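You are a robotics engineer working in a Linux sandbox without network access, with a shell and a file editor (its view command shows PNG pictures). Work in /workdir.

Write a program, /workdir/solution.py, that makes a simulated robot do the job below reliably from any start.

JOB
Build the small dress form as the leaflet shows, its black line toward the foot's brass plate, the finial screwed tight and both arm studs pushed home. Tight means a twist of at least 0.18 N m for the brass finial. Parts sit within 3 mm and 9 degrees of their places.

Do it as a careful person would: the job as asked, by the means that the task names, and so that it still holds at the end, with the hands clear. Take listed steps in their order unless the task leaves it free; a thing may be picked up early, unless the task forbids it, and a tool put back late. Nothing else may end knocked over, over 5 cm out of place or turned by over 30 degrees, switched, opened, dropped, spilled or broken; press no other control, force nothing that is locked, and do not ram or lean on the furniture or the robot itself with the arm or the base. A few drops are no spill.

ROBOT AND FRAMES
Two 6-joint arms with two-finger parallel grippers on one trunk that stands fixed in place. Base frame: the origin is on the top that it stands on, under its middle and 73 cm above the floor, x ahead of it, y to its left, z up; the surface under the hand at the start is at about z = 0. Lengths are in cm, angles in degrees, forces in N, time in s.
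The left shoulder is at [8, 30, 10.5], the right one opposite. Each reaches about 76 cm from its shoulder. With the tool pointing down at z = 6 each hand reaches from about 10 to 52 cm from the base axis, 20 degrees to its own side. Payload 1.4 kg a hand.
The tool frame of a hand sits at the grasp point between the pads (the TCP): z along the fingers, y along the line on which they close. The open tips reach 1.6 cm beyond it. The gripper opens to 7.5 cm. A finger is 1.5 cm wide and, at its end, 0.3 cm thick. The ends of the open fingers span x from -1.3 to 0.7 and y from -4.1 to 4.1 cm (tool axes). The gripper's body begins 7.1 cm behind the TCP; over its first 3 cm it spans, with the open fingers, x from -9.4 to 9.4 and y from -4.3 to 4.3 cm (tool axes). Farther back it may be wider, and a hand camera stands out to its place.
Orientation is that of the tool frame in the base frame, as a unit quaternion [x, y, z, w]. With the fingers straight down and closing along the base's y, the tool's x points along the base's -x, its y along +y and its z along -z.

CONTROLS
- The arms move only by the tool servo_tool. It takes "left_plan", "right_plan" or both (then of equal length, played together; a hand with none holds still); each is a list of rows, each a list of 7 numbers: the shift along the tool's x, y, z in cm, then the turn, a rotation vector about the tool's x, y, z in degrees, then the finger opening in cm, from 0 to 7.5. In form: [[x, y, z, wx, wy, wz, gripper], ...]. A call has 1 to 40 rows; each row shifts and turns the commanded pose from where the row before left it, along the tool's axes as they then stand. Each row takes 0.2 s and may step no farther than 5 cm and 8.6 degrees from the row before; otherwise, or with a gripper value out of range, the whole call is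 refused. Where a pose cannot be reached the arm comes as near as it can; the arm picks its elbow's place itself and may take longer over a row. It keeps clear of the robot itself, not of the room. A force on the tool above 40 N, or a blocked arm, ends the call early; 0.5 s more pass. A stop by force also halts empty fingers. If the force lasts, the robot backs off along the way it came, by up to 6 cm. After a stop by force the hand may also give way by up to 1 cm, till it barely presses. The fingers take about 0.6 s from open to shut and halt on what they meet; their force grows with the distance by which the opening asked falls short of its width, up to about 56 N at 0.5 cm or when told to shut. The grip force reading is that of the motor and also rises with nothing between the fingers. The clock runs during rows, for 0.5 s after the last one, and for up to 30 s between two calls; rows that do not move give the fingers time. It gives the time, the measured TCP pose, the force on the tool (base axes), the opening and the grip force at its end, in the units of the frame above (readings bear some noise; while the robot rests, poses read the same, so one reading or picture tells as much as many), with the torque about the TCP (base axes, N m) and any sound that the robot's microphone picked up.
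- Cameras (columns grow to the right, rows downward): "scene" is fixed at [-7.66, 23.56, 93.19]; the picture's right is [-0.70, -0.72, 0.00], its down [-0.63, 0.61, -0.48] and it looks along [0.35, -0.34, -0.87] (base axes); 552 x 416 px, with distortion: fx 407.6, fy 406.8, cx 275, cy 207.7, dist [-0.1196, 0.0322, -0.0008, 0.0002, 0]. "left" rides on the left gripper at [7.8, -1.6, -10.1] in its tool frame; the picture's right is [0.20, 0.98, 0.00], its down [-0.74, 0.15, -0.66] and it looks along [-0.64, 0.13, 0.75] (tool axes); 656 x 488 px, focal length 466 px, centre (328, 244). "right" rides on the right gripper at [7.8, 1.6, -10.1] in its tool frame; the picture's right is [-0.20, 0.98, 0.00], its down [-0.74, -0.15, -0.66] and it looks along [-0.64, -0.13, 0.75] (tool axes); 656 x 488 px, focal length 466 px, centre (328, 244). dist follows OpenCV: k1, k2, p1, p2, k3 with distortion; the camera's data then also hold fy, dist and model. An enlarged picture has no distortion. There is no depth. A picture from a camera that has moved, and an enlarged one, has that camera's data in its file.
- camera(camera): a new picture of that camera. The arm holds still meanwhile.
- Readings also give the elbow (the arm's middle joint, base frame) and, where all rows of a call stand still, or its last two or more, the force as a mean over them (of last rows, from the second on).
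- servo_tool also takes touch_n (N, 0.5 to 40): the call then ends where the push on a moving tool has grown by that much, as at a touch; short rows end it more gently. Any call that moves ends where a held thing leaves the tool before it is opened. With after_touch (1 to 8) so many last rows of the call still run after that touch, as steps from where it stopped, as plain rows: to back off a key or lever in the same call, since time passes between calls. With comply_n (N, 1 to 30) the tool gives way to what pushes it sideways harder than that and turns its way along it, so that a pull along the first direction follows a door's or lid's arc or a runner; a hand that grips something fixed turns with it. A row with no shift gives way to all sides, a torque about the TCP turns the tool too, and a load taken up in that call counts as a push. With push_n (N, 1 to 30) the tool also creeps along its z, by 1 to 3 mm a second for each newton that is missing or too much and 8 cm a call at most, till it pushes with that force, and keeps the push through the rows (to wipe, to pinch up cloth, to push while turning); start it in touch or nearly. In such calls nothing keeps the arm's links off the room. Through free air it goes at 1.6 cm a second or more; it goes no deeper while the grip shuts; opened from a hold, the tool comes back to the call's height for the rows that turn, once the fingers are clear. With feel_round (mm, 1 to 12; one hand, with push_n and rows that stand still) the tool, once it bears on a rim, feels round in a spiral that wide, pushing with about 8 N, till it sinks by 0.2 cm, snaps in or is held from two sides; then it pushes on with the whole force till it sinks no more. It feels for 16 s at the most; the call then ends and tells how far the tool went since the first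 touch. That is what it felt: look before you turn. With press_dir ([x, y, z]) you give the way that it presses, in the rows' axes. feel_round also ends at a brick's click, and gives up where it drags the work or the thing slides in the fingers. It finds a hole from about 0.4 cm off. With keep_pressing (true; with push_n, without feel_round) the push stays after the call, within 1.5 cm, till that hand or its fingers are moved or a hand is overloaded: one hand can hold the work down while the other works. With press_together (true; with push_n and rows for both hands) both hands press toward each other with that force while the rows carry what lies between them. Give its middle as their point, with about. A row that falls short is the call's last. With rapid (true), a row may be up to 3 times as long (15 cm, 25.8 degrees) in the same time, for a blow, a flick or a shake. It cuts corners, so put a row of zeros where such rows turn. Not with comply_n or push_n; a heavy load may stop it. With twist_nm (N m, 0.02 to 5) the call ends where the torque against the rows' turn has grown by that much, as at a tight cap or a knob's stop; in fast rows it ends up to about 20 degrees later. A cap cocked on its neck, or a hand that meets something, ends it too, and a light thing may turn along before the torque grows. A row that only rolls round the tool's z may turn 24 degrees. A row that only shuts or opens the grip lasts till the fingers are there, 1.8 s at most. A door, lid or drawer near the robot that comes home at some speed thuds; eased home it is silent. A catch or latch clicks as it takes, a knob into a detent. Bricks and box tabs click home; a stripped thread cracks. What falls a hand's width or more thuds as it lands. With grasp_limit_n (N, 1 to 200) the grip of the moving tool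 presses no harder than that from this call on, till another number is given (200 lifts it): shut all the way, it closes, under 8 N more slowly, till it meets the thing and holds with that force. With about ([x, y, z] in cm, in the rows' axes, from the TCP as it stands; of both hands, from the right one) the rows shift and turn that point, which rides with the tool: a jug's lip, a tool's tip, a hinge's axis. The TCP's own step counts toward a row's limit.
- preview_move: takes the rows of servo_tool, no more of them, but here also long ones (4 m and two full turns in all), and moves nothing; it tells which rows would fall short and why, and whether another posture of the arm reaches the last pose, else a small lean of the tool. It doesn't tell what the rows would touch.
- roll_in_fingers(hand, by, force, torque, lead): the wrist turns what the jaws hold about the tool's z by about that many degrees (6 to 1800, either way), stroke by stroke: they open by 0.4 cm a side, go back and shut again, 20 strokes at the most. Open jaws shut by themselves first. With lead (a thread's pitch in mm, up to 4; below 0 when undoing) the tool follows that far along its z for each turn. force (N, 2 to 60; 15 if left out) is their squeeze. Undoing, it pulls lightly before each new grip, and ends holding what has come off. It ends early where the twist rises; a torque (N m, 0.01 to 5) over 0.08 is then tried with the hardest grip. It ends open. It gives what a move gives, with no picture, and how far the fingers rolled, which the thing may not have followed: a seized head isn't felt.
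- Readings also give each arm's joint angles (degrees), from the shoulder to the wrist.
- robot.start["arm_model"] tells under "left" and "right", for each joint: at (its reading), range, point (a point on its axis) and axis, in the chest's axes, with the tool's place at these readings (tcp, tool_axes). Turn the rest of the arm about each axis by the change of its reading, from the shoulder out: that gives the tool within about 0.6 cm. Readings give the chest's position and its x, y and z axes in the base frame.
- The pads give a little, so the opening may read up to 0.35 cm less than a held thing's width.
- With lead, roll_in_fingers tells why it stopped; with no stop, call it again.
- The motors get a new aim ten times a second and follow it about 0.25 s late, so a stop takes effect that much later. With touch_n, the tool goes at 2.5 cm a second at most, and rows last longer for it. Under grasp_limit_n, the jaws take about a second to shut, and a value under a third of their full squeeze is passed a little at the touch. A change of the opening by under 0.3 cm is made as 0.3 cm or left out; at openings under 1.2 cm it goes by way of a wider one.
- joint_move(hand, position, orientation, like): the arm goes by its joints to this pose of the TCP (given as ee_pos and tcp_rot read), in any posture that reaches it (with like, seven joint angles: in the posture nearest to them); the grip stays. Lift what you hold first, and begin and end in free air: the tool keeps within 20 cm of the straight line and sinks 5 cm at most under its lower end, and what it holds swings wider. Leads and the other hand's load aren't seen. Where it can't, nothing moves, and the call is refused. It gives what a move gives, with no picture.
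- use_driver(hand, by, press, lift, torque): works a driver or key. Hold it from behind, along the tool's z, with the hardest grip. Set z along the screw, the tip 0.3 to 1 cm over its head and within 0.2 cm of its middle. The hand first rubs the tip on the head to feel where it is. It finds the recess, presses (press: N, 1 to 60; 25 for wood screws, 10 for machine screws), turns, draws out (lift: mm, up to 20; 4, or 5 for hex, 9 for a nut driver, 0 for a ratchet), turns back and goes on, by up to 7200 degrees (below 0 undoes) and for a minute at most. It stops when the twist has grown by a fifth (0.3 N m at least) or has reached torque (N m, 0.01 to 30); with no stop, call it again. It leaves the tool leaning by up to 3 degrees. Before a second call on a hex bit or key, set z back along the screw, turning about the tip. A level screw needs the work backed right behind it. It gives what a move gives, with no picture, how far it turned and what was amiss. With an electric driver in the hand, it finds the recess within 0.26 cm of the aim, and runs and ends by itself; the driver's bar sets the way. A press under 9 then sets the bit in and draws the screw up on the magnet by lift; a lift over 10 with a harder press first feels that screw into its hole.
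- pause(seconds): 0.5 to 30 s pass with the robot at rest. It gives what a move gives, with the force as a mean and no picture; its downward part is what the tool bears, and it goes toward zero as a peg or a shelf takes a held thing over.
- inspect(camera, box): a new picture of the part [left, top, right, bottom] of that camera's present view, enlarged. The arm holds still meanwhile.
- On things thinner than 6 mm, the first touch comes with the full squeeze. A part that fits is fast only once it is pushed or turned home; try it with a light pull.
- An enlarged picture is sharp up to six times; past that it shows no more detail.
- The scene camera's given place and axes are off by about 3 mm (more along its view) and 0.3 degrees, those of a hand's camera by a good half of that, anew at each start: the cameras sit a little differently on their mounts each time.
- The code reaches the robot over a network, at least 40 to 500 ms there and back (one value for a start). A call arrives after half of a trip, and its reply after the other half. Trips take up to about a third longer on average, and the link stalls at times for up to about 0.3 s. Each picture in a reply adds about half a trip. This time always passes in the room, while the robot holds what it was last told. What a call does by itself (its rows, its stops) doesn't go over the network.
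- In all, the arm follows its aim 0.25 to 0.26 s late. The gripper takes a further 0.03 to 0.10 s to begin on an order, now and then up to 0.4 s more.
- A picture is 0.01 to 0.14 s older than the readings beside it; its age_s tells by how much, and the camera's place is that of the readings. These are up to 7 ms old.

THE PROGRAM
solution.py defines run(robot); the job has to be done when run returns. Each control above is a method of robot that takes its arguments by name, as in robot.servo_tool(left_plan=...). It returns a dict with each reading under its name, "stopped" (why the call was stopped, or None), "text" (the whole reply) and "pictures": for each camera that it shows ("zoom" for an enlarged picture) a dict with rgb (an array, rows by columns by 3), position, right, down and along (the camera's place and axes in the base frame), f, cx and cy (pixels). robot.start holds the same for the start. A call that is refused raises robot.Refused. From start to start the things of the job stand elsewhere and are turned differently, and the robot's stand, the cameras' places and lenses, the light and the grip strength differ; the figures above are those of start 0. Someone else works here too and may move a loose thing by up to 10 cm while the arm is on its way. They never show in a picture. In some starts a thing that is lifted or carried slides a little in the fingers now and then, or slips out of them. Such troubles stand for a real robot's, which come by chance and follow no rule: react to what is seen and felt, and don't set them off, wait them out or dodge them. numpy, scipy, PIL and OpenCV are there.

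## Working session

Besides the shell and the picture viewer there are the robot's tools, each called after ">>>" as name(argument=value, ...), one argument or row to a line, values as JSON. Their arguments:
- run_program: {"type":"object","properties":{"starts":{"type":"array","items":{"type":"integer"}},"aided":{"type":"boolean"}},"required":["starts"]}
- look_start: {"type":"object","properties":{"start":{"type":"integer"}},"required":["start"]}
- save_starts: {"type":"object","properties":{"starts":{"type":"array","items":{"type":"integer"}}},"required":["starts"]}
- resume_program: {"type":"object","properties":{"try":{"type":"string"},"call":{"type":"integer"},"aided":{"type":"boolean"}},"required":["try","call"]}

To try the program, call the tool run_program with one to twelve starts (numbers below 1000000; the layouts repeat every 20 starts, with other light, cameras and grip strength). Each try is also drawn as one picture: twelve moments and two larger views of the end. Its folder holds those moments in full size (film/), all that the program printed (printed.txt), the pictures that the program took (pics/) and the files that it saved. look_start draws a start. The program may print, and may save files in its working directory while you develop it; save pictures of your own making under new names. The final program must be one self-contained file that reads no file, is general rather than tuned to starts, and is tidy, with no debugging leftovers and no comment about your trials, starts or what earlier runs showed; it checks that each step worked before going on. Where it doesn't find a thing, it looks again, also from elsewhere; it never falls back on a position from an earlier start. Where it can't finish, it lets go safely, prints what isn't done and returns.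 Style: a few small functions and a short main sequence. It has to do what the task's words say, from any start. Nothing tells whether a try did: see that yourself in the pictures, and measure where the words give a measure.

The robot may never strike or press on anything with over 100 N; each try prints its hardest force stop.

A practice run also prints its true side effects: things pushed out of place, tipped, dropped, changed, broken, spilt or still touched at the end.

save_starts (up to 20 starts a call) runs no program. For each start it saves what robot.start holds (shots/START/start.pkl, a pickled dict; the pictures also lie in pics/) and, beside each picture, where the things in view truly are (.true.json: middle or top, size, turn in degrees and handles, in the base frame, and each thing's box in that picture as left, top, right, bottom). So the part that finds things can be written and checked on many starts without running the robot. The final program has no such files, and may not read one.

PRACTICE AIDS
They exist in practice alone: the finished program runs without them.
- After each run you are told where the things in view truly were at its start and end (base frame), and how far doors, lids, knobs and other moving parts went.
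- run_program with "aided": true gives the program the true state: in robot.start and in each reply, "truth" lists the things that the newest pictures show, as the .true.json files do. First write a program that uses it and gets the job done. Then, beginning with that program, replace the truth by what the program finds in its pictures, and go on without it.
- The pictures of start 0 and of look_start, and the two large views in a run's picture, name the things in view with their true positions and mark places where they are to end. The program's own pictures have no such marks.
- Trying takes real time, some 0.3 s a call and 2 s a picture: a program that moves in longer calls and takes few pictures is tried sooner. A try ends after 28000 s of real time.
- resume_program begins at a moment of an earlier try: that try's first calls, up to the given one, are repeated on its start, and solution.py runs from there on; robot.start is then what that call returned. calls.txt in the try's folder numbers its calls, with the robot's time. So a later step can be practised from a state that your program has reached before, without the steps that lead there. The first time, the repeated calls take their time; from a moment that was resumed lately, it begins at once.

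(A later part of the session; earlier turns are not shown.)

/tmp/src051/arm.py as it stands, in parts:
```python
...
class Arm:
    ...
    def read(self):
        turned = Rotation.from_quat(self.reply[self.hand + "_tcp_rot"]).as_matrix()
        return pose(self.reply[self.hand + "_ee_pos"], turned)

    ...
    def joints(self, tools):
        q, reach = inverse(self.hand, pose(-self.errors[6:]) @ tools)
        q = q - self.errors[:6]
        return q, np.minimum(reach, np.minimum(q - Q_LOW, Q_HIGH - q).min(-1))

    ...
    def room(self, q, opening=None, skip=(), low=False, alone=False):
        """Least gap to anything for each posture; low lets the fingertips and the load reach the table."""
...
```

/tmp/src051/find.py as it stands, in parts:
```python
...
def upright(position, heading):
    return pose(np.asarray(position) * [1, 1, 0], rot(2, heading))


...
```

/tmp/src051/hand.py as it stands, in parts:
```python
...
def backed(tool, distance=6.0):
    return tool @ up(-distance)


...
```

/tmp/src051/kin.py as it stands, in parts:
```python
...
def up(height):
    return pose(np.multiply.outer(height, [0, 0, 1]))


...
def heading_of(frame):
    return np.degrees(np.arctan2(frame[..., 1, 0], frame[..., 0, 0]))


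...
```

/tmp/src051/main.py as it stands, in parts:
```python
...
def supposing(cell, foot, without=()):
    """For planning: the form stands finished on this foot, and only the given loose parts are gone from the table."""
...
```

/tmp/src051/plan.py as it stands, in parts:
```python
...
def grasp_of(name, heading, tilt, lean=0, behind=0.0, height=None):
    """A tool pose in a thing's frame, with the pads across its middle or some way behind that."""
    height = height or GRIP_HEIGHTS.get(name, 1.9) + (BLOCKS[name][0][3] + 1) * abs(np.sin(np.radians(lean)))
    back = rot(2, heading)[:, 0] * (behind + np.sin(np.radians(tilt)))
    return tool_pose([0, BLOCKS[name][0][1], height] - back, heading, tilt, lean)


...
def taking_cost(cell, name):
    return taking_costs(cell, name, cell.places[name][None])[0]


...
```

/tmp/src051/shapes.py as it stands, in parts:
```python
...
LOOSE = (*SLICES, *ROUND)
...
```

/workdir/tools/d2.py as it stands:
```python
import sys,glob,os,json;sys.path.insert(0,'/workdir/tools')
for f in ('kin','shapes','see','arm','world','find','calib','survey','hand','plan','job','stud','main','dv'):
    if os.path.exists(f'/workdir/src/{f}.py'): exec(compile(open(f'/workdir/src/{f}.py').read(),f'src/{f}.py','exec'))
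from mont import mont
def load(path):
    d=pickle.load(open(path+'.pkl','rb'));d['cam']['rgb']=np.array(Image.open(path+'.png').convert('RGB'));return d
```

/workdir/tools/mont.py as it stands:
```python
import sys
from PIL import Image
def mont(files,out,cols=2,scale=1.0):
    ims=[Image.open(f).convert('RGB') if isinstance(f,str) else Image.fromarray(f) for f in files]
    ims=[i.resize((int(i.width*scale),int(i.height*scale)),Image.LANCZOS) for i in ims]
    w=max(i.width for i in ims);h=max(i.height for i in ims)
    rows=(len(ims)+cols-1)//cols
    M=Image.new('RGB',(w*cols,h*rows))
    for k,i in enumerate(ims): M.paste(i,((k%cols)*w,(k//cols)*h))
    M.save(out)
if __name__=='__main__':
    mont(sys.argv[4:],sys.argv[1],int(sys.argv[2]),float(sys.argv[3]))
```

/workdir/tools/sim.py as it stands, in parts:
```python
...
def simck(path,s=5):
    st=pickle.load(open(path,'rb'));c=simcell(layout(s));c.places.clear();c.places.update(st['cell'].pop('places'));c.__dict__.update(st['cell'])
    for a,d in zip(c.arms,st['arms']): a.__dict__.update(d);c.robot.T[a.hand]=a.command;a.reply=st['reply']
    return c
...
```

```bash
cd /workdir && grep -v "settle\|tri " runs/051_start88/log.txt | cut -c1-200 | tail -70; ls runs/051_start88 | head -80
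```

```text
  blob [36.4 30. ] 1.56 [('hem plate', 0, 0.34), ('hip', 0, 0.0), ('waist', 0, 0.0)]
  blob [ 38.8 -20. ] 1.31 [('neck', 0, 0.85), ('finial', 0, 0.14), ('hem plate', 0, 0.0)]
  blob [ 72.  -62.8] 0.96 [('waist', 0, 0.0), ('rib', 0, 0.0), ('shoulder', 0, 0.0)]
seen foot 0.79 [33.3  -7.5   0.11]
seen holder 0.67 [ 42.02 -32.89   0.07]
seen bust 0.76 [14.35 17.27  0.17]
seen waist 0.78 [ 22.98 -49.98   0.19]
seen rib 0.82 [16.4  -4.41  0.12]
seen shoulder 0.75 [32.36 14.72  0.1 ]
seen stem 0.70 [ 55.97 -42.84  -0.11]
seen stem 0.70 [ 55.91 -42.77  -0.06]
seen neck plate 0.76 [ 44.98 -52.95   0.03]
seen neck 0.85 [ 39.44 -20.48   0.06]
missing ['finial']
mount left 0.65 [-0.18  0.15 -0.07]
sight left 2 2 [-0.07 -0.02 -0.02  0.26 -0.04  1.72  0.32  0.06  0.01]
mount left 0.61 [-0.19  0.15 -0.05]
sight left 6 6 [ 0.12 -0.06 -0.04  0.48  0.2   2.21  0.31 -0.07  0.03]
sight left 12 12 [ 0.36  0.12  0.28  0.35  0.93  2.49  0.44  0.01 -0.05]
sight left 15 15 [ 0.34  0.11  0.3   0.33  0.9   2.46  0.44 -0.01 -0.05]
sight left 19 19 [ 0.48  0.15  0.21  0.46  0.84  2.57  0.37 -0.12 -0.06]
sight left 22 22 [ 0.49  0.1   0.13  0.72  0.92  2.54  0.47 -0.23 -0.05]
sight left 24 24 [ 0.36 -0.01  0.16  0.81  0.96  2.42  0.61 -0.23 -0.07]
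mount right 0.62 [ 0.04 -0.07 -0.14]
sight right 2 2 [-0.28 -0.02 -0.02 -0.11  1.06  2.62  0.1  -0.14  0.  ]
mount right 0.59 [ 0.06 -0.06 -0.18]
sight right 6 6 [-0.21  0.08  0.13 -0.08  1.22  2.72  0.09 -0.1  -0.  ]
sight right 11 11 [-0.19  0.39 -0.08 -0.7   1.29  2.73 -0.39 -0.25  0.02]
sight right 14 14 [-0.22  0.98 -0.36 -0.74  1.1   2.66 -0.45 -0.42  0.08]
sight right 17 17 [ 0.45  0.63 -0.32 -0.02  0.93  3.18  0.34 -0.53  0.1 ]
sight right 19 19 [ 0.36  0.55 -0.22 -0.08  0.95  3.2   0.27 -0.45  0.11]
sight right 25 25 [ 0.38  0.51 -0.21 -0.07  0.95  3.22  0.26 -0.48  0.1 ]
  blob [  1.2 -61.6] 1.31 [('hem plate', 0, 0.0), ('hip', 0, 0.0), ('waist', 1, 0.0)]
  blob [ 20.8 -61.2] 1.03 [('waist', 0, 0.45), ('hip', 0, 0.33), ('shoulder', 0, 0.32)]
  blob [  2.  -56.8] 1.01 [('waist', 0, 0.0), ('rib', 0, 0.0), ('bust', 0, 0.0)]
hand search left 127 9 ['finial']
  blob [53.6  5.2] 1.03 [('bust', 0, 0.27), ('waist', 0, 0.22), ('hip', 0, 0.2)]
  blob [53.6  2.8] 1.03 [('hip', 0, 0.2), ('hem plate', 0, 0.0), ('waist', 0, 0.0)]
  blob [ 53.6 -10. ] 1.03 [('rib', 0, 0.27), ('hem plate', 0, 0.0), ('hip', 0, 0.0)]
hand search left 118 5 ['finial']
hand search right 113 9 ['finial']
  blob [33.2  9.6] 1.09 [('neck plate', 0, 0.3), ('rib', 0, 0.26), ('hem plate', 0, 0.0)]
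  blob [53.6  2.8] 1.03 [('hem plate', 0, 0.0), ('hip', 0, 0.0), ('waist', 0, 0.0)]
  blob [53.6  0.4] 1.03 [('hem plate', 0, 0.0), ('hip', 0, 0.0), ('waist', 0, 0.0)]
  blob [53.6 -2. ] 1.03 [('hem plate', 0, 0.0), ('hip', 0, 0.0), ('waist', 0, 0.0)]
  blob [53.6 -4.4] 1.03 [('hem plate', 0, 0.0), ('hip', 0, 0.0), ('waist', 0, 0.0)]
  blob [53.6 -6.8] 1.03 [('hem plate', 0, 0.0), ('hip', 0, 0.0), ('waist', 0, 0.0)]
  blob [53.6 -9.2] 1.03 [('hem plate', 0, 0.0), ('hip', 0, 0.0), ('waist', 0, 0.0)]
  blob [ 53.6 -11.6] 1.03 [('hem plate', 0, 0.0), ('hip', 0, 0.0), ('waist', 0, 0.0)]
  blob [ 53.6 -14. ] 1.03 [('hem plate', 0, 0.0), ('hip', 0, 0.0), ('waist', 0, 0.0)]
hand search right 104 6 ['finial']
hand search left 98 18 ['finial']
  blob [43.2 36.4] 0.86 [('neck', 0, 0.18), ('stem', 0, 0.0), ('neck plate', 0, 0.0)]
hand search left 80 5 ['finial']
  blob [ 64.8 -40.8] 1.43 [('finial', 0, 0.55), ('hem plate', 0, 0.0), ('hip', 0, 0.0)]
seen finial 0.55 [ 64.42 -40.63  -0.04]
hand search right 75 9 []
CK 01 173 282.60
site 6.04 [28.  0.] 102.00
TROUBLE 1 174 282.60 no way to take the finial < place_foot bring next_move
site 6.04 [28.  0.] 102.00
TROUBLE 2 180 317.00 no way to take the finial < place_foot bring next_move
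site 6.04 [28.  0.] 102.00
TROUBLE 3 186 349.90 no way to take the finial < place_foot bring next_move
site 6.04 [28.  0.] 102.00
TROUBLE 4 192 382.90 no way to take the finial < place_foot bring next_move
site 6.04 [28.  0.] 102.00
TROUBLE 5 198 415.90 no way to take the finial < place_foot bring next_move
site 6.04 [28.  0.] 102.00
TROUBLE 6 204 448.80 no way to take the finial < place_foot bring next_move
calls.txt
ck_01.pkl
film
film.png
log.txt
pics
printed.txt
solution.py
t1left.pkl
t1left.png
t1right.pkl
t1right.png
t1scene.pkl
t1scene.png
t2left.pkl
t2left.png
t2right.pkl
t2right.png
t2scene.pkl
t2scene.png
t3left.pkl
t3left.png
t3right.pkl
t3right.png
t3scene.pkl
t3scene.png
t4left.pkl
t4left.png
t4right.pkl
t4right.png
t4scene.pkl
t4scene.png
t5left.pkl
t5left.png
t5right.pkl
t5right.png
t5scene.pkl
t5scene.png
t6left.pkl
t6left.png
t6right.pkl
t6right.png
t6scene.pkl
t6scene.png
```

```bash
cd /workdir && grep -h "finial" runs/047_start68/log.txt | head -8; grep -h "finial" runs/045_start48/log.txt | head -8; cat tools/off.py; python3 - <<'E'
import json,glob
for s in (8,108,128,148):
    for f in glob.glob(f'/workdir/shots/{s}/pics/*scene.true.json'):
        j=json.load(open(f))
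        T=j if isinstance(j,list) else j.get('things',j)
        print(s,[(t['name'],t.get('centre')) for t in T if 'finial' in t['name'] or 'leaflet' in t['name']])
E
```

```text
  blob [ 64.  -40.4] 1.41 [('finial', 0, 0.53), ('hem plate', 0, 0.0), ('hip', 0, 0.0)]
seen finial 0.53 [ 63.76 -40.54  -0.01]
  blob [ 43.6 -52.8] 1.62 [('neck plate', 0, 0.82), ('stem', 0, 0.45), ('finial', 0, 0.08)]
  blob [ 64.  -40.4] 1.38 [('finial', 0, 0.57), ('hem plate', 0, 0.0), ('hip', 0, 0.0)]
  blob [ 38.4 -20.8] 1.28 [('neck', 0, 0.82), ('finial', 0, 0.12), ('hem plate', 0, 0.0)]
seen finial 0.57 [ 63.76 -40.54  -0.  ]
locate 99 finial 0.74 1.00 [ 0.71 -0.2  -0.42] [-0.24  0.15 -0.09]
shut finial 2.45
  blob [ 65.6 -40. ] 1.44 [('finial', 0, 0.62), ('hem plate', 0, 0.0), ('hip', 0, 0.0)]
  blob [ 40.  -20.4] 1.25 [('neck', 0, 0.78), ('finial', 0, 0.18), ('hem plate', 0, 0.0)]
seen finial 0.62 [ 65.57 -40.24  -0.  ]
  blob [ 65.6 -40. ] 1.48 [('finial', 0, 0.61), ('hem plate', 0, 0.0), ('hip', 0, 0.0)]
  blob [ 40.  -20.4] 1.26 [('neck', 0, 0.78), ('finial', 0, 0.18), ('hem plate', 0, 0.0)]
seen finial 0.61 [ 65.56 -40.24   0.  ]
locate 95 finial 0.75 1.00 [0.53 0.44 0.03] [-0.03  0.04  0.08]
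shut finial 2.48
exec(open('/workdir/tools/d2.py').read())
class Fake:
    class Refused(Exception): pass
    def __init__(s,reply): s.start=reply
def offcell(v):
    c=Cell.__new__(Cell);c.robot=Fake(v.reply);c.places={}
    c.left,c.right=c.arms=[Arm(c.robot,h,c.places) for h in('left','right')];c.left.other,c.right.other=c.right,c.left
    v.blocked=c.blocked;c.scene=v;return c
def setview(c,v):
    for a in c.arms: a.reply=v.reply
    v.blocked=c.blocked
S18=[21,22,23,24,25,26,27,28,30,31,32,35]
def closeup(v,n,P,size=330,half=None,text=None,mesh=None):
    pts,al,_=visible_outline(v,mesh or MESHES[n],P,(n,));u=v.project(pts);m=(u.min(0)+u.max(0))/2;h=half or np.ptp(u,axis=0).max()*.6;z=size/2/h
    im=cv2.warpAffine(v.rgb,np.c_[z*np.eye(2),size/2-z*m],(size,size),flags=cv2.INTER_CUBIC)
    e=Edges(v,pts,1,45);cl=e.nearest(e.project(pts),e.normals(pts,al),max(.04,.7/e.scale))[1]
    for p,c_ in zip((u-m)*z+size/2,cl): cv2.circle(im,tuple((p*16).round().astype(int)),12,(0,255,0) if c_>.35 else (255,0,0),-1,cv2.LINE_AA,4)
    return label(im,text or n)
def handviews(s,h):
    ds=[load(f[:-4]) for f in sorted(glob.glob(f'runs/016_start{s}/{h}??.pkl'))]
    rep={}
    for k in('left','right'):
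        T=forward(k,np.array([25 if k=='left' else -25,-50,120,10,0,0.]));rep.update({k+'_ee_pos':T[:3,3],k+'_tcp_rot':Rotation.from_matrix(T[:3,:3]).as_quat(),k+'_grip_width':7.5})
    v=View(ds[0]['cam']);v.reply=rep;c=offcell(v);a=getattr(c,h);c.places.update(ds[0]['places']);V=[]
    for d in ds:
        T=d['read'];a.reply=dict(rep,**{h+'_ee_pos':T[:3,3],h+'_tcp_rot':Rotation.from_matrix(T[:3,:3]).as_quat()})
        c.robot.camera=lambda camera:dict(pictures={h:d['cam']});V.append(a.look())
    return c,a,V
def layout(s):
    T={}
    for f in glob.glob(f'shots/{s}/pics/*.true.json'):
        j=json.load(open(f));T.update(truths(dict(truth=j if isinstance(j,list) else j['things'])))
    for f in glob.glob(f'runs/018_start{s+20}/m?.pkl'): T={**pickle.load(open(f,'rb'))['truth'],**T}
    for f in glob.glob(f'runs/016_start{s}/left00.pkl'): T={**pickle.load(open(f,'rb'))['places'],**T}
    if 'leaflet' not in T: T['leaflet']=upright((61.7,-17.1 if s==16 else -10.1,0),-89)
    return T
8 [('brass finial', [64.6, -39.9, 1.4]), ('dress form leaflet', [63.6, -12.7, 13.3])]
108 [('brass finial', [64.6, -39.9, 1.4]), ('dress form leaflet', [63.6, -12.7, 13.3])]
128 [('brass finial', [64.6, -39.9, 1.4]), ('dress form leaflet', [63.6, -12.7, 13.3])]
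148 [('brass finial', [64.6, -39.9, 1.4]), ('dress form leaflet', [63.6, -12.7, 13.3])]
```

View /workdir/runs/051_start88/t1right.png

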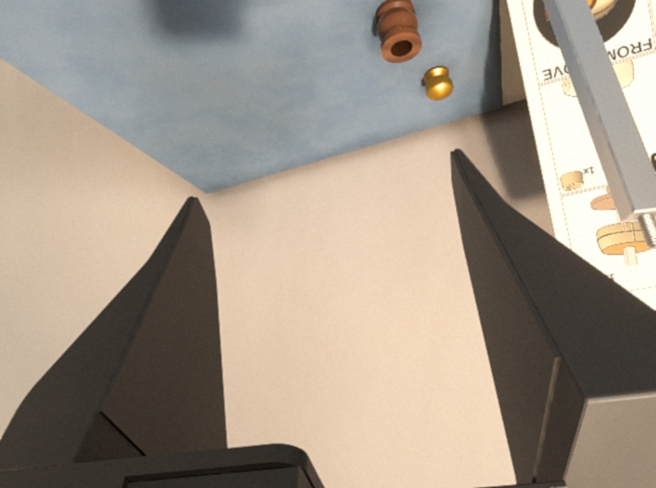

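```bash
cd /workdir && cat > /tmp/t4.py <<'E'
exec(open('/workdir/tools/sim.py').read())
c=simck('/workdir/runs/051_start88/ck_01.pkl',8)
print({n:c.places[n][:3,3].round(1) for n in('finial','stem','leaflet')},heading_of(c.places['leaflet']))
site=upright((28,0,0),102)
print({n:round(taking_cost(c,n),2) for n in LOOSE})
with supposing(c,site,[o for o in LOOSE if o!='finial']):
    print(taking_cost(c,'finial'))
    P=c.places['finial'];a=c.right
    for h in (-30,-15,0,15,30):
      for t in (20,40,46,50,55):
        T=P@grasp_of('finial',h-heading_of(P),t);q,r=a.joints(np.array([T,backed(T,3),backed(T),up(6)@T]))
        print(h,t,r.round(1),a.room(q,5.2,('finial',),low=True,alone=True).round(1))
E
timeout 300 python3 -u /tmp/t4.py; cat src/find.py | sed -n 1,159p
```

```text
{'finial': array([ 64.4, -40.6,   0. ]), 'stem': array([ 55.9, -42.8,   0. ]), 'leaflet': array([ 64. , -13.9,   0.2])} -90.69417667159173
{'hem plate': np.float64(1.16), 'hip': np.float64(1.08), 'waist': np.float64(1.07), 'rib': np.float64(1.08), 'bust': np.float64(1.54), 'shoulder': np.float64(1.08), 'stem': np.float64(1.45), 'neck': np.float64(1.08), 'neck plate': np.float64(1.26), 'finial': np.float64(inf)}
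inf
-30 20 [-33.9 -33.8 -35.  -51. ] [-0.8 -1.  -0.7 -0.5]
-30 40 [29.1 35.8 41.  14.5] [-1.7 -1.7 -1.5 -0.9]
-30 46 [45.5 53.7 60.5 32.1] [-2.  -2.  -1.5 -1. ]
-30 50 [55.6 64.7 67.8 43.1] [-2.3 -2.3 -1.7 -1.1]
-30 55 [67.2 66.7 65.6 56. ] [-2.5 -2.5 -1.6 -1.3]
-15 20 [-31.9 -31.2 -31.9 -48.9] [-0.6 -0.5 -0.2 -0.2]
-15 40 [34.5 42.1 48.3 20. ] [-0.8 -0.7 -0.3 -0.2]
-15 46 [51.5 60.7 68.6 38.2] [-1.  -0.9 -0.1 -0.4]
-15 50 [61.9 72.1 79.1 49.6] [-1.1 -1.  -0.2 -0.5]
-15 55 [73.8 76.7 71.  62.8] [-1.2 -1.2 -0.3 -0.5]
0 20 [-32.3 -31.7 -32.5 -49.3] [-0.2 -0.2 -0.2 -0.5]
0 40 [33.5 40.9 46.9 19. ] [0.4 0.4 0.4 0.4]
0 46 [50.3 59.4 67.1 37.1] [0.4 0.4 0.9 0.4]
0 50 [60.7 70.7 76.9 48.4] [0.4 0.4 1.4 0.4]
0 55 [72.5 76.4 72.  61.5] [-0.2  0.5  1.6  0.4]
15 20 [-35.1 -35.3 -36.8 -52.2] [-1.5 -1.2 -1.  -1.8]
15 40 [26.1 32.1 36.8 11.4] [0.2 0.7 1.2 0.2]
15 46 [42.1 49.6 55.8 28.5] [0.5 1.1 2.  0.5]
15 50 [52.  60.4 62.4 39.4] [0.7 1.3 2.2 0.7]
15 55 [62.2 61.  59.7 52.1] [-0.2  1.6  2.7  1. ]
30 20 [-40.3 -41.8 -44.5 -57.5] [-2.4 -2.   0.1 -0.4]
30 40 [12.1 15.7 17.9 -3. ] [0.2 1.2 2.2 0.2]
30 46 [26.2 31.  34.4 12.2] [0.8 1.9 3.  0.8]
30 50 [35.1 40.6 44.7 21.9] [1.1 2.4 3.6 1.2]
30 55 [45.7 47.7 46.1 33.7] [-0.2  1.6  3.3  1.7]


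# ---------------------------------------------------------------- finding things

# Lightness, warmth and greenness against the table's.
TINTS = {"foot": (-0.6, 0.3, 0), "holder": (-0.1, 0.25, 0), "stem": (-0.8, 0.63, -0.06), "neck": (-0.05, 0.25, 0),
         "hem plate": (-0.4, 0.75, -0.03), "neck plate": (-0.6, 0.68, 0), "finial": (-0.45, 1.0, 0.32),
         **dict.fromkeys(LINED, (0.05, 0.55, 0.05)), **dict.fromkeys(STUDS, (-0.7, 0.68, 0))}
TINT_SPREAD = np.array([0.3, 0.17, 0.065])
DIM_EDGED = ("foot", "holder", "stem", "finial")
ON_TABLE = (3, 3, 0.2, 0.6, 0.6, 12)
# How far a thing's axis can be from upright when it has come to rest; the first is the way that it is wanted.
PITCHES = {**dict.fromkeys(BLOCKS, (0,)), **dict.fromkeys(LINED, (0, 180)), **dict.fromkeys(STUDS, (66, 90, 180)),
           "stem": (0, 90, 180), "neck": (0, 93, 180), "neck plate": (0, 90), "finial": (0, 88)}


def tint(rgb):
    return np.log(rgb + 5.0) @ np.array([[1 / 3, 1, -0.5], [1 / 3, 0, 1], [1 / 3, -1, -0.5]])


def table_tint(view):
    tints = tint(view.rgb[::8, ::8].reshape(-1, 3))
    tints = tints[tints[:, 0] > 4]
    return np.median(tints[tints[:, 1] <= np.percentile(tints[:, 1], 4) + 0.13], 0)


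def upright(position, heading):
    return pose(np.asarray(position) * [1, 1, 0], rot(2, heading))


def pitch_of(place):
    return np.degrees(np.arccos(place[..., 2, 2].clip(-1, 1)))


def middle_of(name, place):
    return apply(place, [0, 0, np.mean(BLOCKS[name][0][5:])])[0]


def resting(name, position, heading, pitch):
    """The pose of a thing that touches the table, with its middle over a position."""
    tipped = pose(rotation=rot(1, pitch)) @ pose(-middle_of(name, np.eye(4)))
    lowest = apply(tipped, MESHES[name].edges[:, 0])[:, 2].min()
    return upright(position, heading) @ pose([0, 0, -lowest]) @ tipped


def settled(name, place):
    """The rest that a thing comes to from a pose."""
    pitch = min(PITCHES[name], key=lambda pitch: abs(pitch - pitch_of(place)))
    heading = heading_of(place[:, 2:]) if 45 < pitch < 135 else heading_of(place) + pitch
    return resting(name, middle_of(name, place), heading, pitch)


def toppled(name, place):
    return pitch_of(settled(name, place)) > PITCHES[name][0] + 45


def pitch_for(name, place):
    """The pitch at which to set down a thing that is taken in this pose."""
    return pitch_of(settled(name, place)) if toppled(name, place) else PITCHES[name][0]


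def perch(places, name, point):
    """The shift up onto the plate of the foot or the holder, for a small thing that is over one of them."""
    plates = [plate for plate in ("foot", "holder") if plate in places and name in (*ROUND, *STUDS)]
    under = [BLOCKS[plate][0][6] for plate in plates if free_space({plate: places[plate]}, np.r_[point[:2], 0.3]) < 0]
    return up(max(under, default=0))


def find_leaflet(view):
    """The leaflet is the bright face with print all over it."""
    grey = view.rgb.mean(2).astype("f4")
    paper = cv2.morphologyEx(grey, cv2.MORPH_CLOSE, np.ones((5, 5)))
    ink = np.argwhere((grey < 0.8 * paper) & (np.log(paper + 5) > table_tint(view)[0] + 0.25))[:, ::-1]
    ink = view.on_level(ink[::len(ink) // 1500 + 1], 13)
    ink = ink[view.shows(ink)]
    middle = ink[cdist(ink, ink).clip(0, 25).sum(1).argmin()]
    facing = np.degrees(np.arctan2(middle[1], middle[0])) - 90
    guesses = upright(middle, facing + np.arange(-75, 76, 3))
    for reach in (14, 3):
        guesses = [place for _, place in search(view, MESHES["leaflet"], guesses, reach, ON_TABLE, detail=2)]
    return fit([view], MESHES["leaflet"], guesses[:8], 1.5, ON_TABLE)


def blobs(view, known, warm=0.15, height=1.0, apart=1.0):
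    """Middles and radii of the patches over the table that are warmer in colour than it, apart from the known things."""
    grid = np.moveaxis(np.mgrid[-6:76:0.4, -80:80:0.4, 1:2], 0, -1)[:, :, 0] * [1, 1, height]
    colours = sample(view.rgb, view.project(grid))
    warmth = tint(cv2.GaussianBlur(colours.astype("f4"), (0, 0), 0.8))[..., 1] - table_tint(view)[1]
    seen = view.shows(grid[::2, ::2].reshape(-1, 3)).reshape(grid[::2, ::2].shape[:2])
    seen = (cv2.resize(seen.astype("u1"), grid.shape[1::-1]) > 0) & colours.any(-1)
    table = cv2.morphologyEx((seen & (warmth < 0.13)).astype("u1"), cv2.MORPH_OPEN, np.ones((5, 5)))
    if not table.any():
        return []
    top = cv2.fillConvexPoly(0 * table, cv2.convexHull(cv2.findNonZero(table)), 1)
    other = cv2.morphologyEx(top & seen & (warmth > warm), cv2.MORPH_CLOSE, np.ones((5, 5)))
    depth = 0.4 * cv2.GaussianBlur(cv2.distanceTransform(other, cv2.DIST_L2, 5), (0, 0), 1)
    peaks = (depth > 0.6) & (depth == cv2.dilate(depth, np.ones((7, 7)))) & (free_space(known, grid) > apart)
    found = []
    for radius, *middle in sorted(np.c_[depth[peaks], grid[peaks]].tolist(), reverse=True):
        if all(np.linalg.norm(middle - before) > size + radius for before, size in found):
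            found.append((np.array(middle), radius))
    return found


def tint_miss(view, name, place):
    """How far the colour inside a thing's outline is from what it should be, in spreads."""
    points = visible_outline(view, MESHES[name], place, (name,))[0]
    colour = np.median(sample(view.rgb, view.project(0.8 * points + 0.2 * points.mean(0))), 0)
    return np.linalg.norm((tint(colour) - table_tint(view) - TINTS[name]) / TINT_SPREAD)


def line_vote(view, name, place):
    """1 if the black line shows where this pose has it, -1 if that side is bare, 0 if it cannot be seen."""
    front = SHAPES[name][0][:-2, 36]
    heights = np.linspace(0.25, front[-1, 2] - 0.25, 20)
    line = np.c_[0 * heights, np.interp(heights, front[:, 2], front[:, 1]), heights]
    sight = apply(inv(place), view.eye) - line
    normals = np.cross([1, 0, 0], np.gradient(line, axis=0))
    facing = (normals * sight).sum(1) / np.linalg.norm(normals, axis=1) / np.linalg.norm(sight, axis=1)
    line = line[(facing * view.scale(place[:3, 3]) > 4.5) & (facing > 0.2) & view.shows(apply(place, line), (name,))
                & ~MESHES[name].hides(sight[0] + line[0], line)]
    if len(line) < 7:
        return 0
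    across = np.linspace(-0.8, 0.8, 33)
    band = apply(place, line[:, None] + np.c_[across, 0.05 * across**2, 0 * across])
    profile = sample(view.rgb, view.project(band)).mean((0, 2))
    dip = (1 - profile[7:-7] / (np.minimum(profile[:-14], profile[14:]) + 1)).max()
    dev_options([(dip, Fit(0, len(line), 0))])  #dev
    return int(dip > 0.18) - int(dip < 0.06)


def identify(view, known, name, mesh, middle, pitch):
    """The best fit of a thing that rests near a point, turned any way."""
    even = name in (*ROUND, *STUDS) and pitch % 180 == 0
    guesses = perch(known, name, middle) @ resting(name, middle, [0] if even else np.arange(0, 360, 12), pitch)
    starts = search(view, mesh, guesses, 1.5 + 0.6 * BLOCKS[name][0][3], ON_TABLE, (name,), detail=8)
    guesses = [nudge(place, middle_of(name, place), np.array([0, 0, 0, 0, 0, by]))
               for _, place in starts[:3] for by in ([0] if even else [-4, 0, 4])] or guesses
    found = fit([view], mesh, guesses, 0.7, ON_TABLE, (name,))
    if pitch % 180:
        other_way = nudge(found.pose, middle_of(name, found.pose), np.array([0, 0, 0, 0, 0, 180]))
        found = max(found, fit([view], mesh, [other_way], 0.7, ON_TABLE, (name,)), key=lambda found: found.score)
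    if found.score < 0.3 or found.seen < 0.5:
        return found._replace(score=0.0)
    miss = max(tint_miss(view, name, found.pose) - 2, 0)
    return found._replace(score=found.score + 0.1 * ((name in DIM_EDGED) - miss + found.seen - 1))


def sightings(view, known, meshes, kinds):
    """For each patch on the table, the name and fit that explain it best; kinds are the names and pitches to try."""
    found = []
    may_have_rolled = any(pitch for _, pitch in kinds)
    for middle, radius in blobs(view, known) + (blobs(view, known, 0.45, 1.7, 0.2) if may_have_rolled else []):
        options = [(name, identify(view, known, name, meshes[name], middle, pitch)) for name, pitch in kinds
                   if 0.35 * BLOCKS[name][0][3] < radius < BLOCKS[name][0][3] + 2]
        if options:
            found.append(max(options, key=lambda option: option[1].score))
            dev_log("  blob", middle[:2], radius, [(n, int(pitch_of(f.pose)), round(float(f.score), 2)) for n, f in sorted(options, key=lambda o: -o[1].score)[:3]], quiet=True)  #dev
    return found
```

```bash
cd /workdir && grep -v "settle\|  blob" runs/051_start81/log.txt | cut -c1-220 | tail -42; ls runs/051_start81/f*.jpg | tail -8; python3 tools/mont.py /tmp/m.png 3 0.8 $(ls runs/051_start81/f*.jpg | tail -5) runs/051_start81/t2scene.png
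```

```text
seated 124 neck plate 0.67 [ 0.38 -0.2   0.01]
CK 12 1142 1461.30
move finial right 1.00 1.27 inf [35.24 -6.08]
locate 125 finial 0.70 1.00 [-0.04 -0.    0.02] [-0.02  0.25  0.01]
at [ 0.16  0.03 -0.02] [-0.08  0.85  0.23] [-0.59  0.81  1.56 -1.62 -0.39 -0.67]
shut finial 2.50
hold 126 finial 0.74 0.77 2.50 [-0.05  0.    0.1 ] [-0.43  0.48 -0.04]
locate 127 finial 0.74 1.00 [ 0.07 -0.1  -0.03] [0.07 0.12 0.02]
locate 128 finial 0.66 1.00 [-0.02 -0.54 -0.11] [-0.15  0.21 -0.24]
at [-0.04  0.09 -0.03] [0.25 0.02 0.16] [ 0.07  0.9  -1.86  0.56 -0.16  0.3 ]
shut finial 2.46
hold 129 finial 0.65 0.87 2.46 [-0.01 -0.08 -0.  ] [ 0.    0.42 -0.01]
CK took finial 1206 1540.00
   ! left 1543.80 ['heard: thud', 'stopped in row 8 (left hand): the held thing left the tool; the commanded pose is now the measured one']
TROUBLE 1 1209 1544.60 left arm: stopped in row 8 (left hand): the held thing left the tool; the commanded pose is now the measured one < start_finial travel play
seen finial 0.51 [32.5  -7.52  1.23]
seen finial 0.52 [32.5  -7.52  1.23]
found again finial [32.5  -7.52  1.27] 88.00
vantage left finial 2.22 [-38.76  33.05  77.94  60.28  38.83  44.17]
look over 130 finial [0.  0.4] {'finial': ([31.5, -7.4, 1.3], 82.0, 88)}
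TROUBLE 2 1236 1573.70 the finial is not where it was < stand_up look_over
seen finial 0.55 [32.5  -7.52  1.23]
seen finial 0.54 [32.5  -7.52  1.23]
found again finial [32.5  -7.52  1.27] 88.00
vantage right finial 2.45 [ 24.65  -8.06 125.04  43.38 -27.51 -55.58]
look over 131 finial [0.   0.48] {'finial': ([31.5, -7.4, 1.3], 82.0, 88)}
TROUBLE 3 1261 1605.00 no way to take the finial < stand_up bring next_move
vantage right finial 2.21 [ 21.63  -3.74 124.67  41.03 -34.31 -54.08]
look over 132 finial [0.   0.35] {'finial': ([31.5, -7.4, 1.3], 82.0, 88)}
TROUBLE 4 1271 1611.30 the finial is not where it was < stand_up look_over
seen finial 0.57 [32.5  -7.53  1.23]
seen finial 0.58 [32.49 -7.52  1.24]
found again finial [32.49 -7.52  1.27] 88.00
vantage right finial 2.03 [ 22.91   4.23 112.23  54.35 -30.77 -52.28]
look over 133 finial [0. 0.] {'finial': ([31.5, -7.4, 1.3], 82.0, 88)}
TROUBLE 5 1293 1645.80 the finial is not where it was < stand_up look_over
seen finial 0.56 [32.49 -7.52  1.23]
seen finial 0.56 [32.49 -7.52  1.24]
found again finial [32.49 -7.52  1.27] 88.00
vantage right finial 2.45 [ 22.15   8.3  103.62  64.77 -28.53 -52.02]
look over 134 finial [0.   0.37] {'finial': ([31.5, -7.4, 1.3], 82.0, 88)}
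TROUBLE 6 1316 1681.70 the finial is not where it was < stand_up look_over
runs/051_start81/f127.jpg
runs/051_start81/f128.jpg
runs/051_start81/f129.jpg
runs/051_start81/f130.jpg
runs/051_start81/f131.jpg
runs/051_start81/f132.jpg
runs/051_start81/f133.jpg
runs/051_start81/f134.jpg
```

View /tmp/m.png

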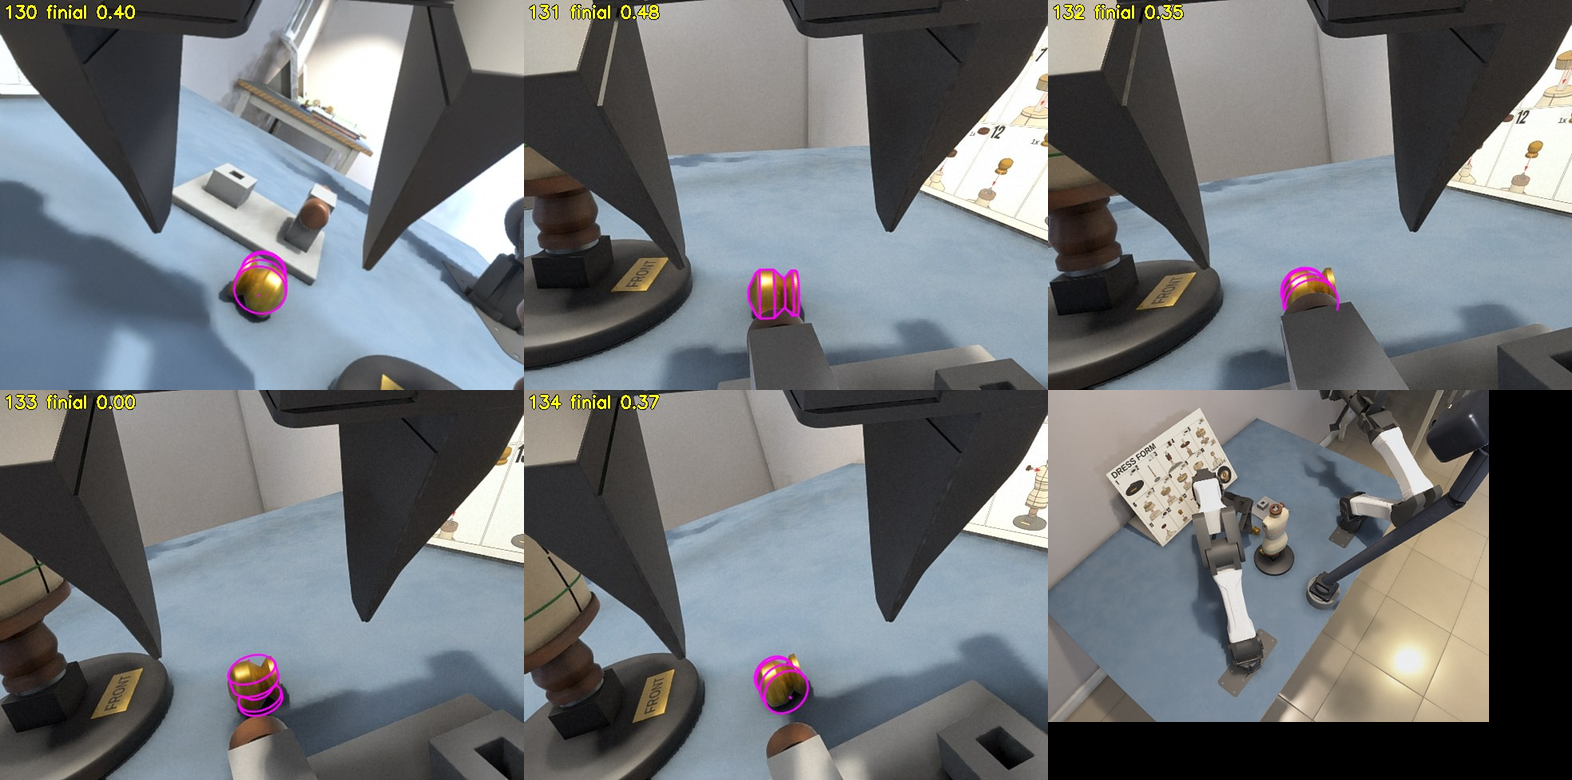

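```bash
cd /workdir && grep -H "left the tool\|thud" runs/04[3-9]*/log.txt runs/05*/log.txt | cut -c1-170; echo; for s in 71 75 85 84 77 90; do echo "== $s"; grep -B4 "^TROUBLE" runs/051_start$s/log.txt | grep -v "lean\|upright\|settle\|tri " | cut -c1-170 | head -16; done
```

```text
runs/043_start1/log.txt:   ! right 2249.10 ['heard: thud']
runs/043_start11/log.txt:   ! left 366.20 ['stopped in row 9 (left hand): the held thing left the tool; the commanded pose is now the measured one']
runs/043_start11/log.txt:TROUBLE 2 184 367.10 left arm: stopped in row 9 (left hand): the held thing left the tool; the commanded pose is now the measured one < place_foo
runs/045_start41/log.txt:   ! left 1862.90 ['stopped in row 4 (left hand): the held thing left the tool; the commanded pose is now the measured one']
runs/045_start41/log.txt:TROUBLE 2 1220 1864.00 left arm: stopped in row 4 (left hand): the held thing left the tool; the commanded pose is now the measured one < recover
runs/045_start41/log.txt:   ! left 3001.30 ['heard: thud, thud']
runs/045_start45/log.txt:   ! right 2086.20 ['heard: thud']
runs/045_start50/log.txt:   ! left 2175.50 ['stopped in row 4 (left hand): the held thing left the tool; the commanded pose is now the measured one']
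runs/045_start50/log.txt:TROUBLE 5 1585 2176.40 left arm: stopped in row 4 (left hand): the held thing left the tool; the commanded pose is now the measured one < recover
runs/045_start50/log.txt:   ! right 2293.30 ['stopped in row 9 (right hand): the held thing left the tool; the commanded pose is now the measured one']
runs/045_start50/log.txt:TROUBLE 6 1676 2293.30 right arm: stopped in row 9 (right hand): the held thing left the tool; the commanded pose is now the measured one < stand
runs/047_start56/log.txt:   ! right 1592.60 ['heard: thud', 'stopped in row 27 (right hand): the held thing left the tool; the commanded pose is now the measured one']
runs/047_start56/log.txt:TROUBLE 2 1156 1592.60 right arm: stopped in row 27 (right hand): the held thing left the tool; the commanded pose is now the measured one < thre
runs/051_start81/log.txt:   ! left 1543.80 ['heard: thud', 'stopped in row 8 (left hand): the held thing left the tool; the commanded pose is now the measured one']
runs/051_start81/log.txt:TROUBLE 1 1209 1544.60 left arm: stopped in row 8 (left hand): the held thing left the tool; the commanded pose is now the measured one < start_f

== 71
at [ 0.05  0.05 -0.17] [0.11 0.02 0.15] [ 0.28 -0.64  1.49 -0.45 -0.29 -0.04]
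shut rib 0.00
TROUBLE 1 700 1157.30 the rib is not where it was < thread fetch bring take check_hold look_at_load
--
--
--
--
--
--
== 75
at [0.03 0.08 0.13] [ 0.29 -0.19  0.45] [-0.1   0.79  0.8  -1.08  0.55  0.02]
shut hem plate 0.00
TROUBLE 1 315 478.70 the hem plate is not where it was < thread fetch bring take check_hold look_at_load
== 85
at [-0.   -0.05  0.03] [-0.14  0.05  0.18] [-0.1   0.71 -0.56 -0.59 -0.32 -0.13]
shut rib 0.00
TROUBLE 1 674 858.90 the rib is not where it was < thread fetch take check_hold look_at_load
--
vantage right rib 4.10 [ 76.34  18.14 113.51  -4.07  -3.78 -10.67]
look over 69 rib [0.48 0.42] {'rib': ([19.0, 24.8, 1.0], 39.0, 0)}
vantage right rib 2.40 [ 73.79  37.    71.74  39.68 -15.68 -71.85]
locate 70 rib 0.39 1.00 [-0.11 -1.81  0.34] [ 0.41  0.49 -9.27]
TROUBLE 2 707 911.50 the rib is not where it was < thread fetch find_line locate
--
locate 238 holder 0.62 0.53 [-0.09  0.13  0.14] [-0.13  0.97  0.32]
drawn stud 2 left 3.22 moved 0.33
hold 239 stud 2 0.79 0.92 1.93 [ 0.01 -0.07  0.18] [ 0.15 -0.02  0.08]
locate 240 stud 2 0.25 1.00 [-0.99 -0.24 -0.01] [-0.03 -0.03  9.76]
TROUBLE 3 2068 2399.30 the stud 2 is not where it was < fit_stud start_stud fetch bring set_down locate
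== 84
  lower [-0.01 -0.07  0.08] [-0.53  0.06 -0.17]
seated 27 column 0.75 [-0.12  0.06  0.25]
CK 03 271 420.70
move stem right 1.00 1.75 inf [ 31.14 -17.21]
TROUBLE 1 276 434.40 no free way for the right arm < thread fetch bring take close_on travel route
--
seated 46 hem plate 0.66 [ 0.02  0.07 -0.12]
CK 05 460 677.30
vantage left hip 2.52 [-26.46   9.09 111.36  23.29  10.25   9.38]
locate 47 hip 0.17 1.00 [1.95 0.46 0.01] [0.06 0.01 6.49]
TROUBLE 2 466 686.90 the hip is not where it was < thread fetch find_line locate
--
shut shoulder 4.95
hold 103 shoulder 0.76 0.96 4.95 [0.14 0.13 0.08] [-0.16  0.92  0.05]
locate 104 shoulder 0.76 1.00 [-0.13  0.08 -0.01] [ 0.23  0.7  -0.38]
locate 105 shoulder 0.41 1.00 [0.48 0.61 0.55] [ 0.5  -0.24 -0.63]
== 77
  lower [0.07 0.07 0.01] [-0.02  0.31 -0.29]
seated 125 neck plate 0.73 [ 0.09 -0.1   0.1 ]
CK 12 1040 1245.50
locate 126 finial 0.20 1.00 [4.53 0.4  0.38] [ 0.02 -0.03  0.04]
TROUBLE 1 1046 1253.90 the finial is not where it was < start_finial fetch take close_on locate
== 90
hold 2 hem plate 0.78 0.92 5.68 [ 0.12  0.16 -0.06] [-1.43  1.72  0.44]
locate 3 hem plate 0.70 1.00 [-0.02 -0.01 -0.04] [-0.14  0.95 -0.6 ]
move rib left 1.00 1.08 inf [29.78 30.24]
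locate 4 rib 0.08 0.98 [ 0.83 -2.42  0.06] [-0.    0.01 -8.92]
TROUBLE 1 152 266.40 the rib is not where it was < place_foot bring take close_on locate
```

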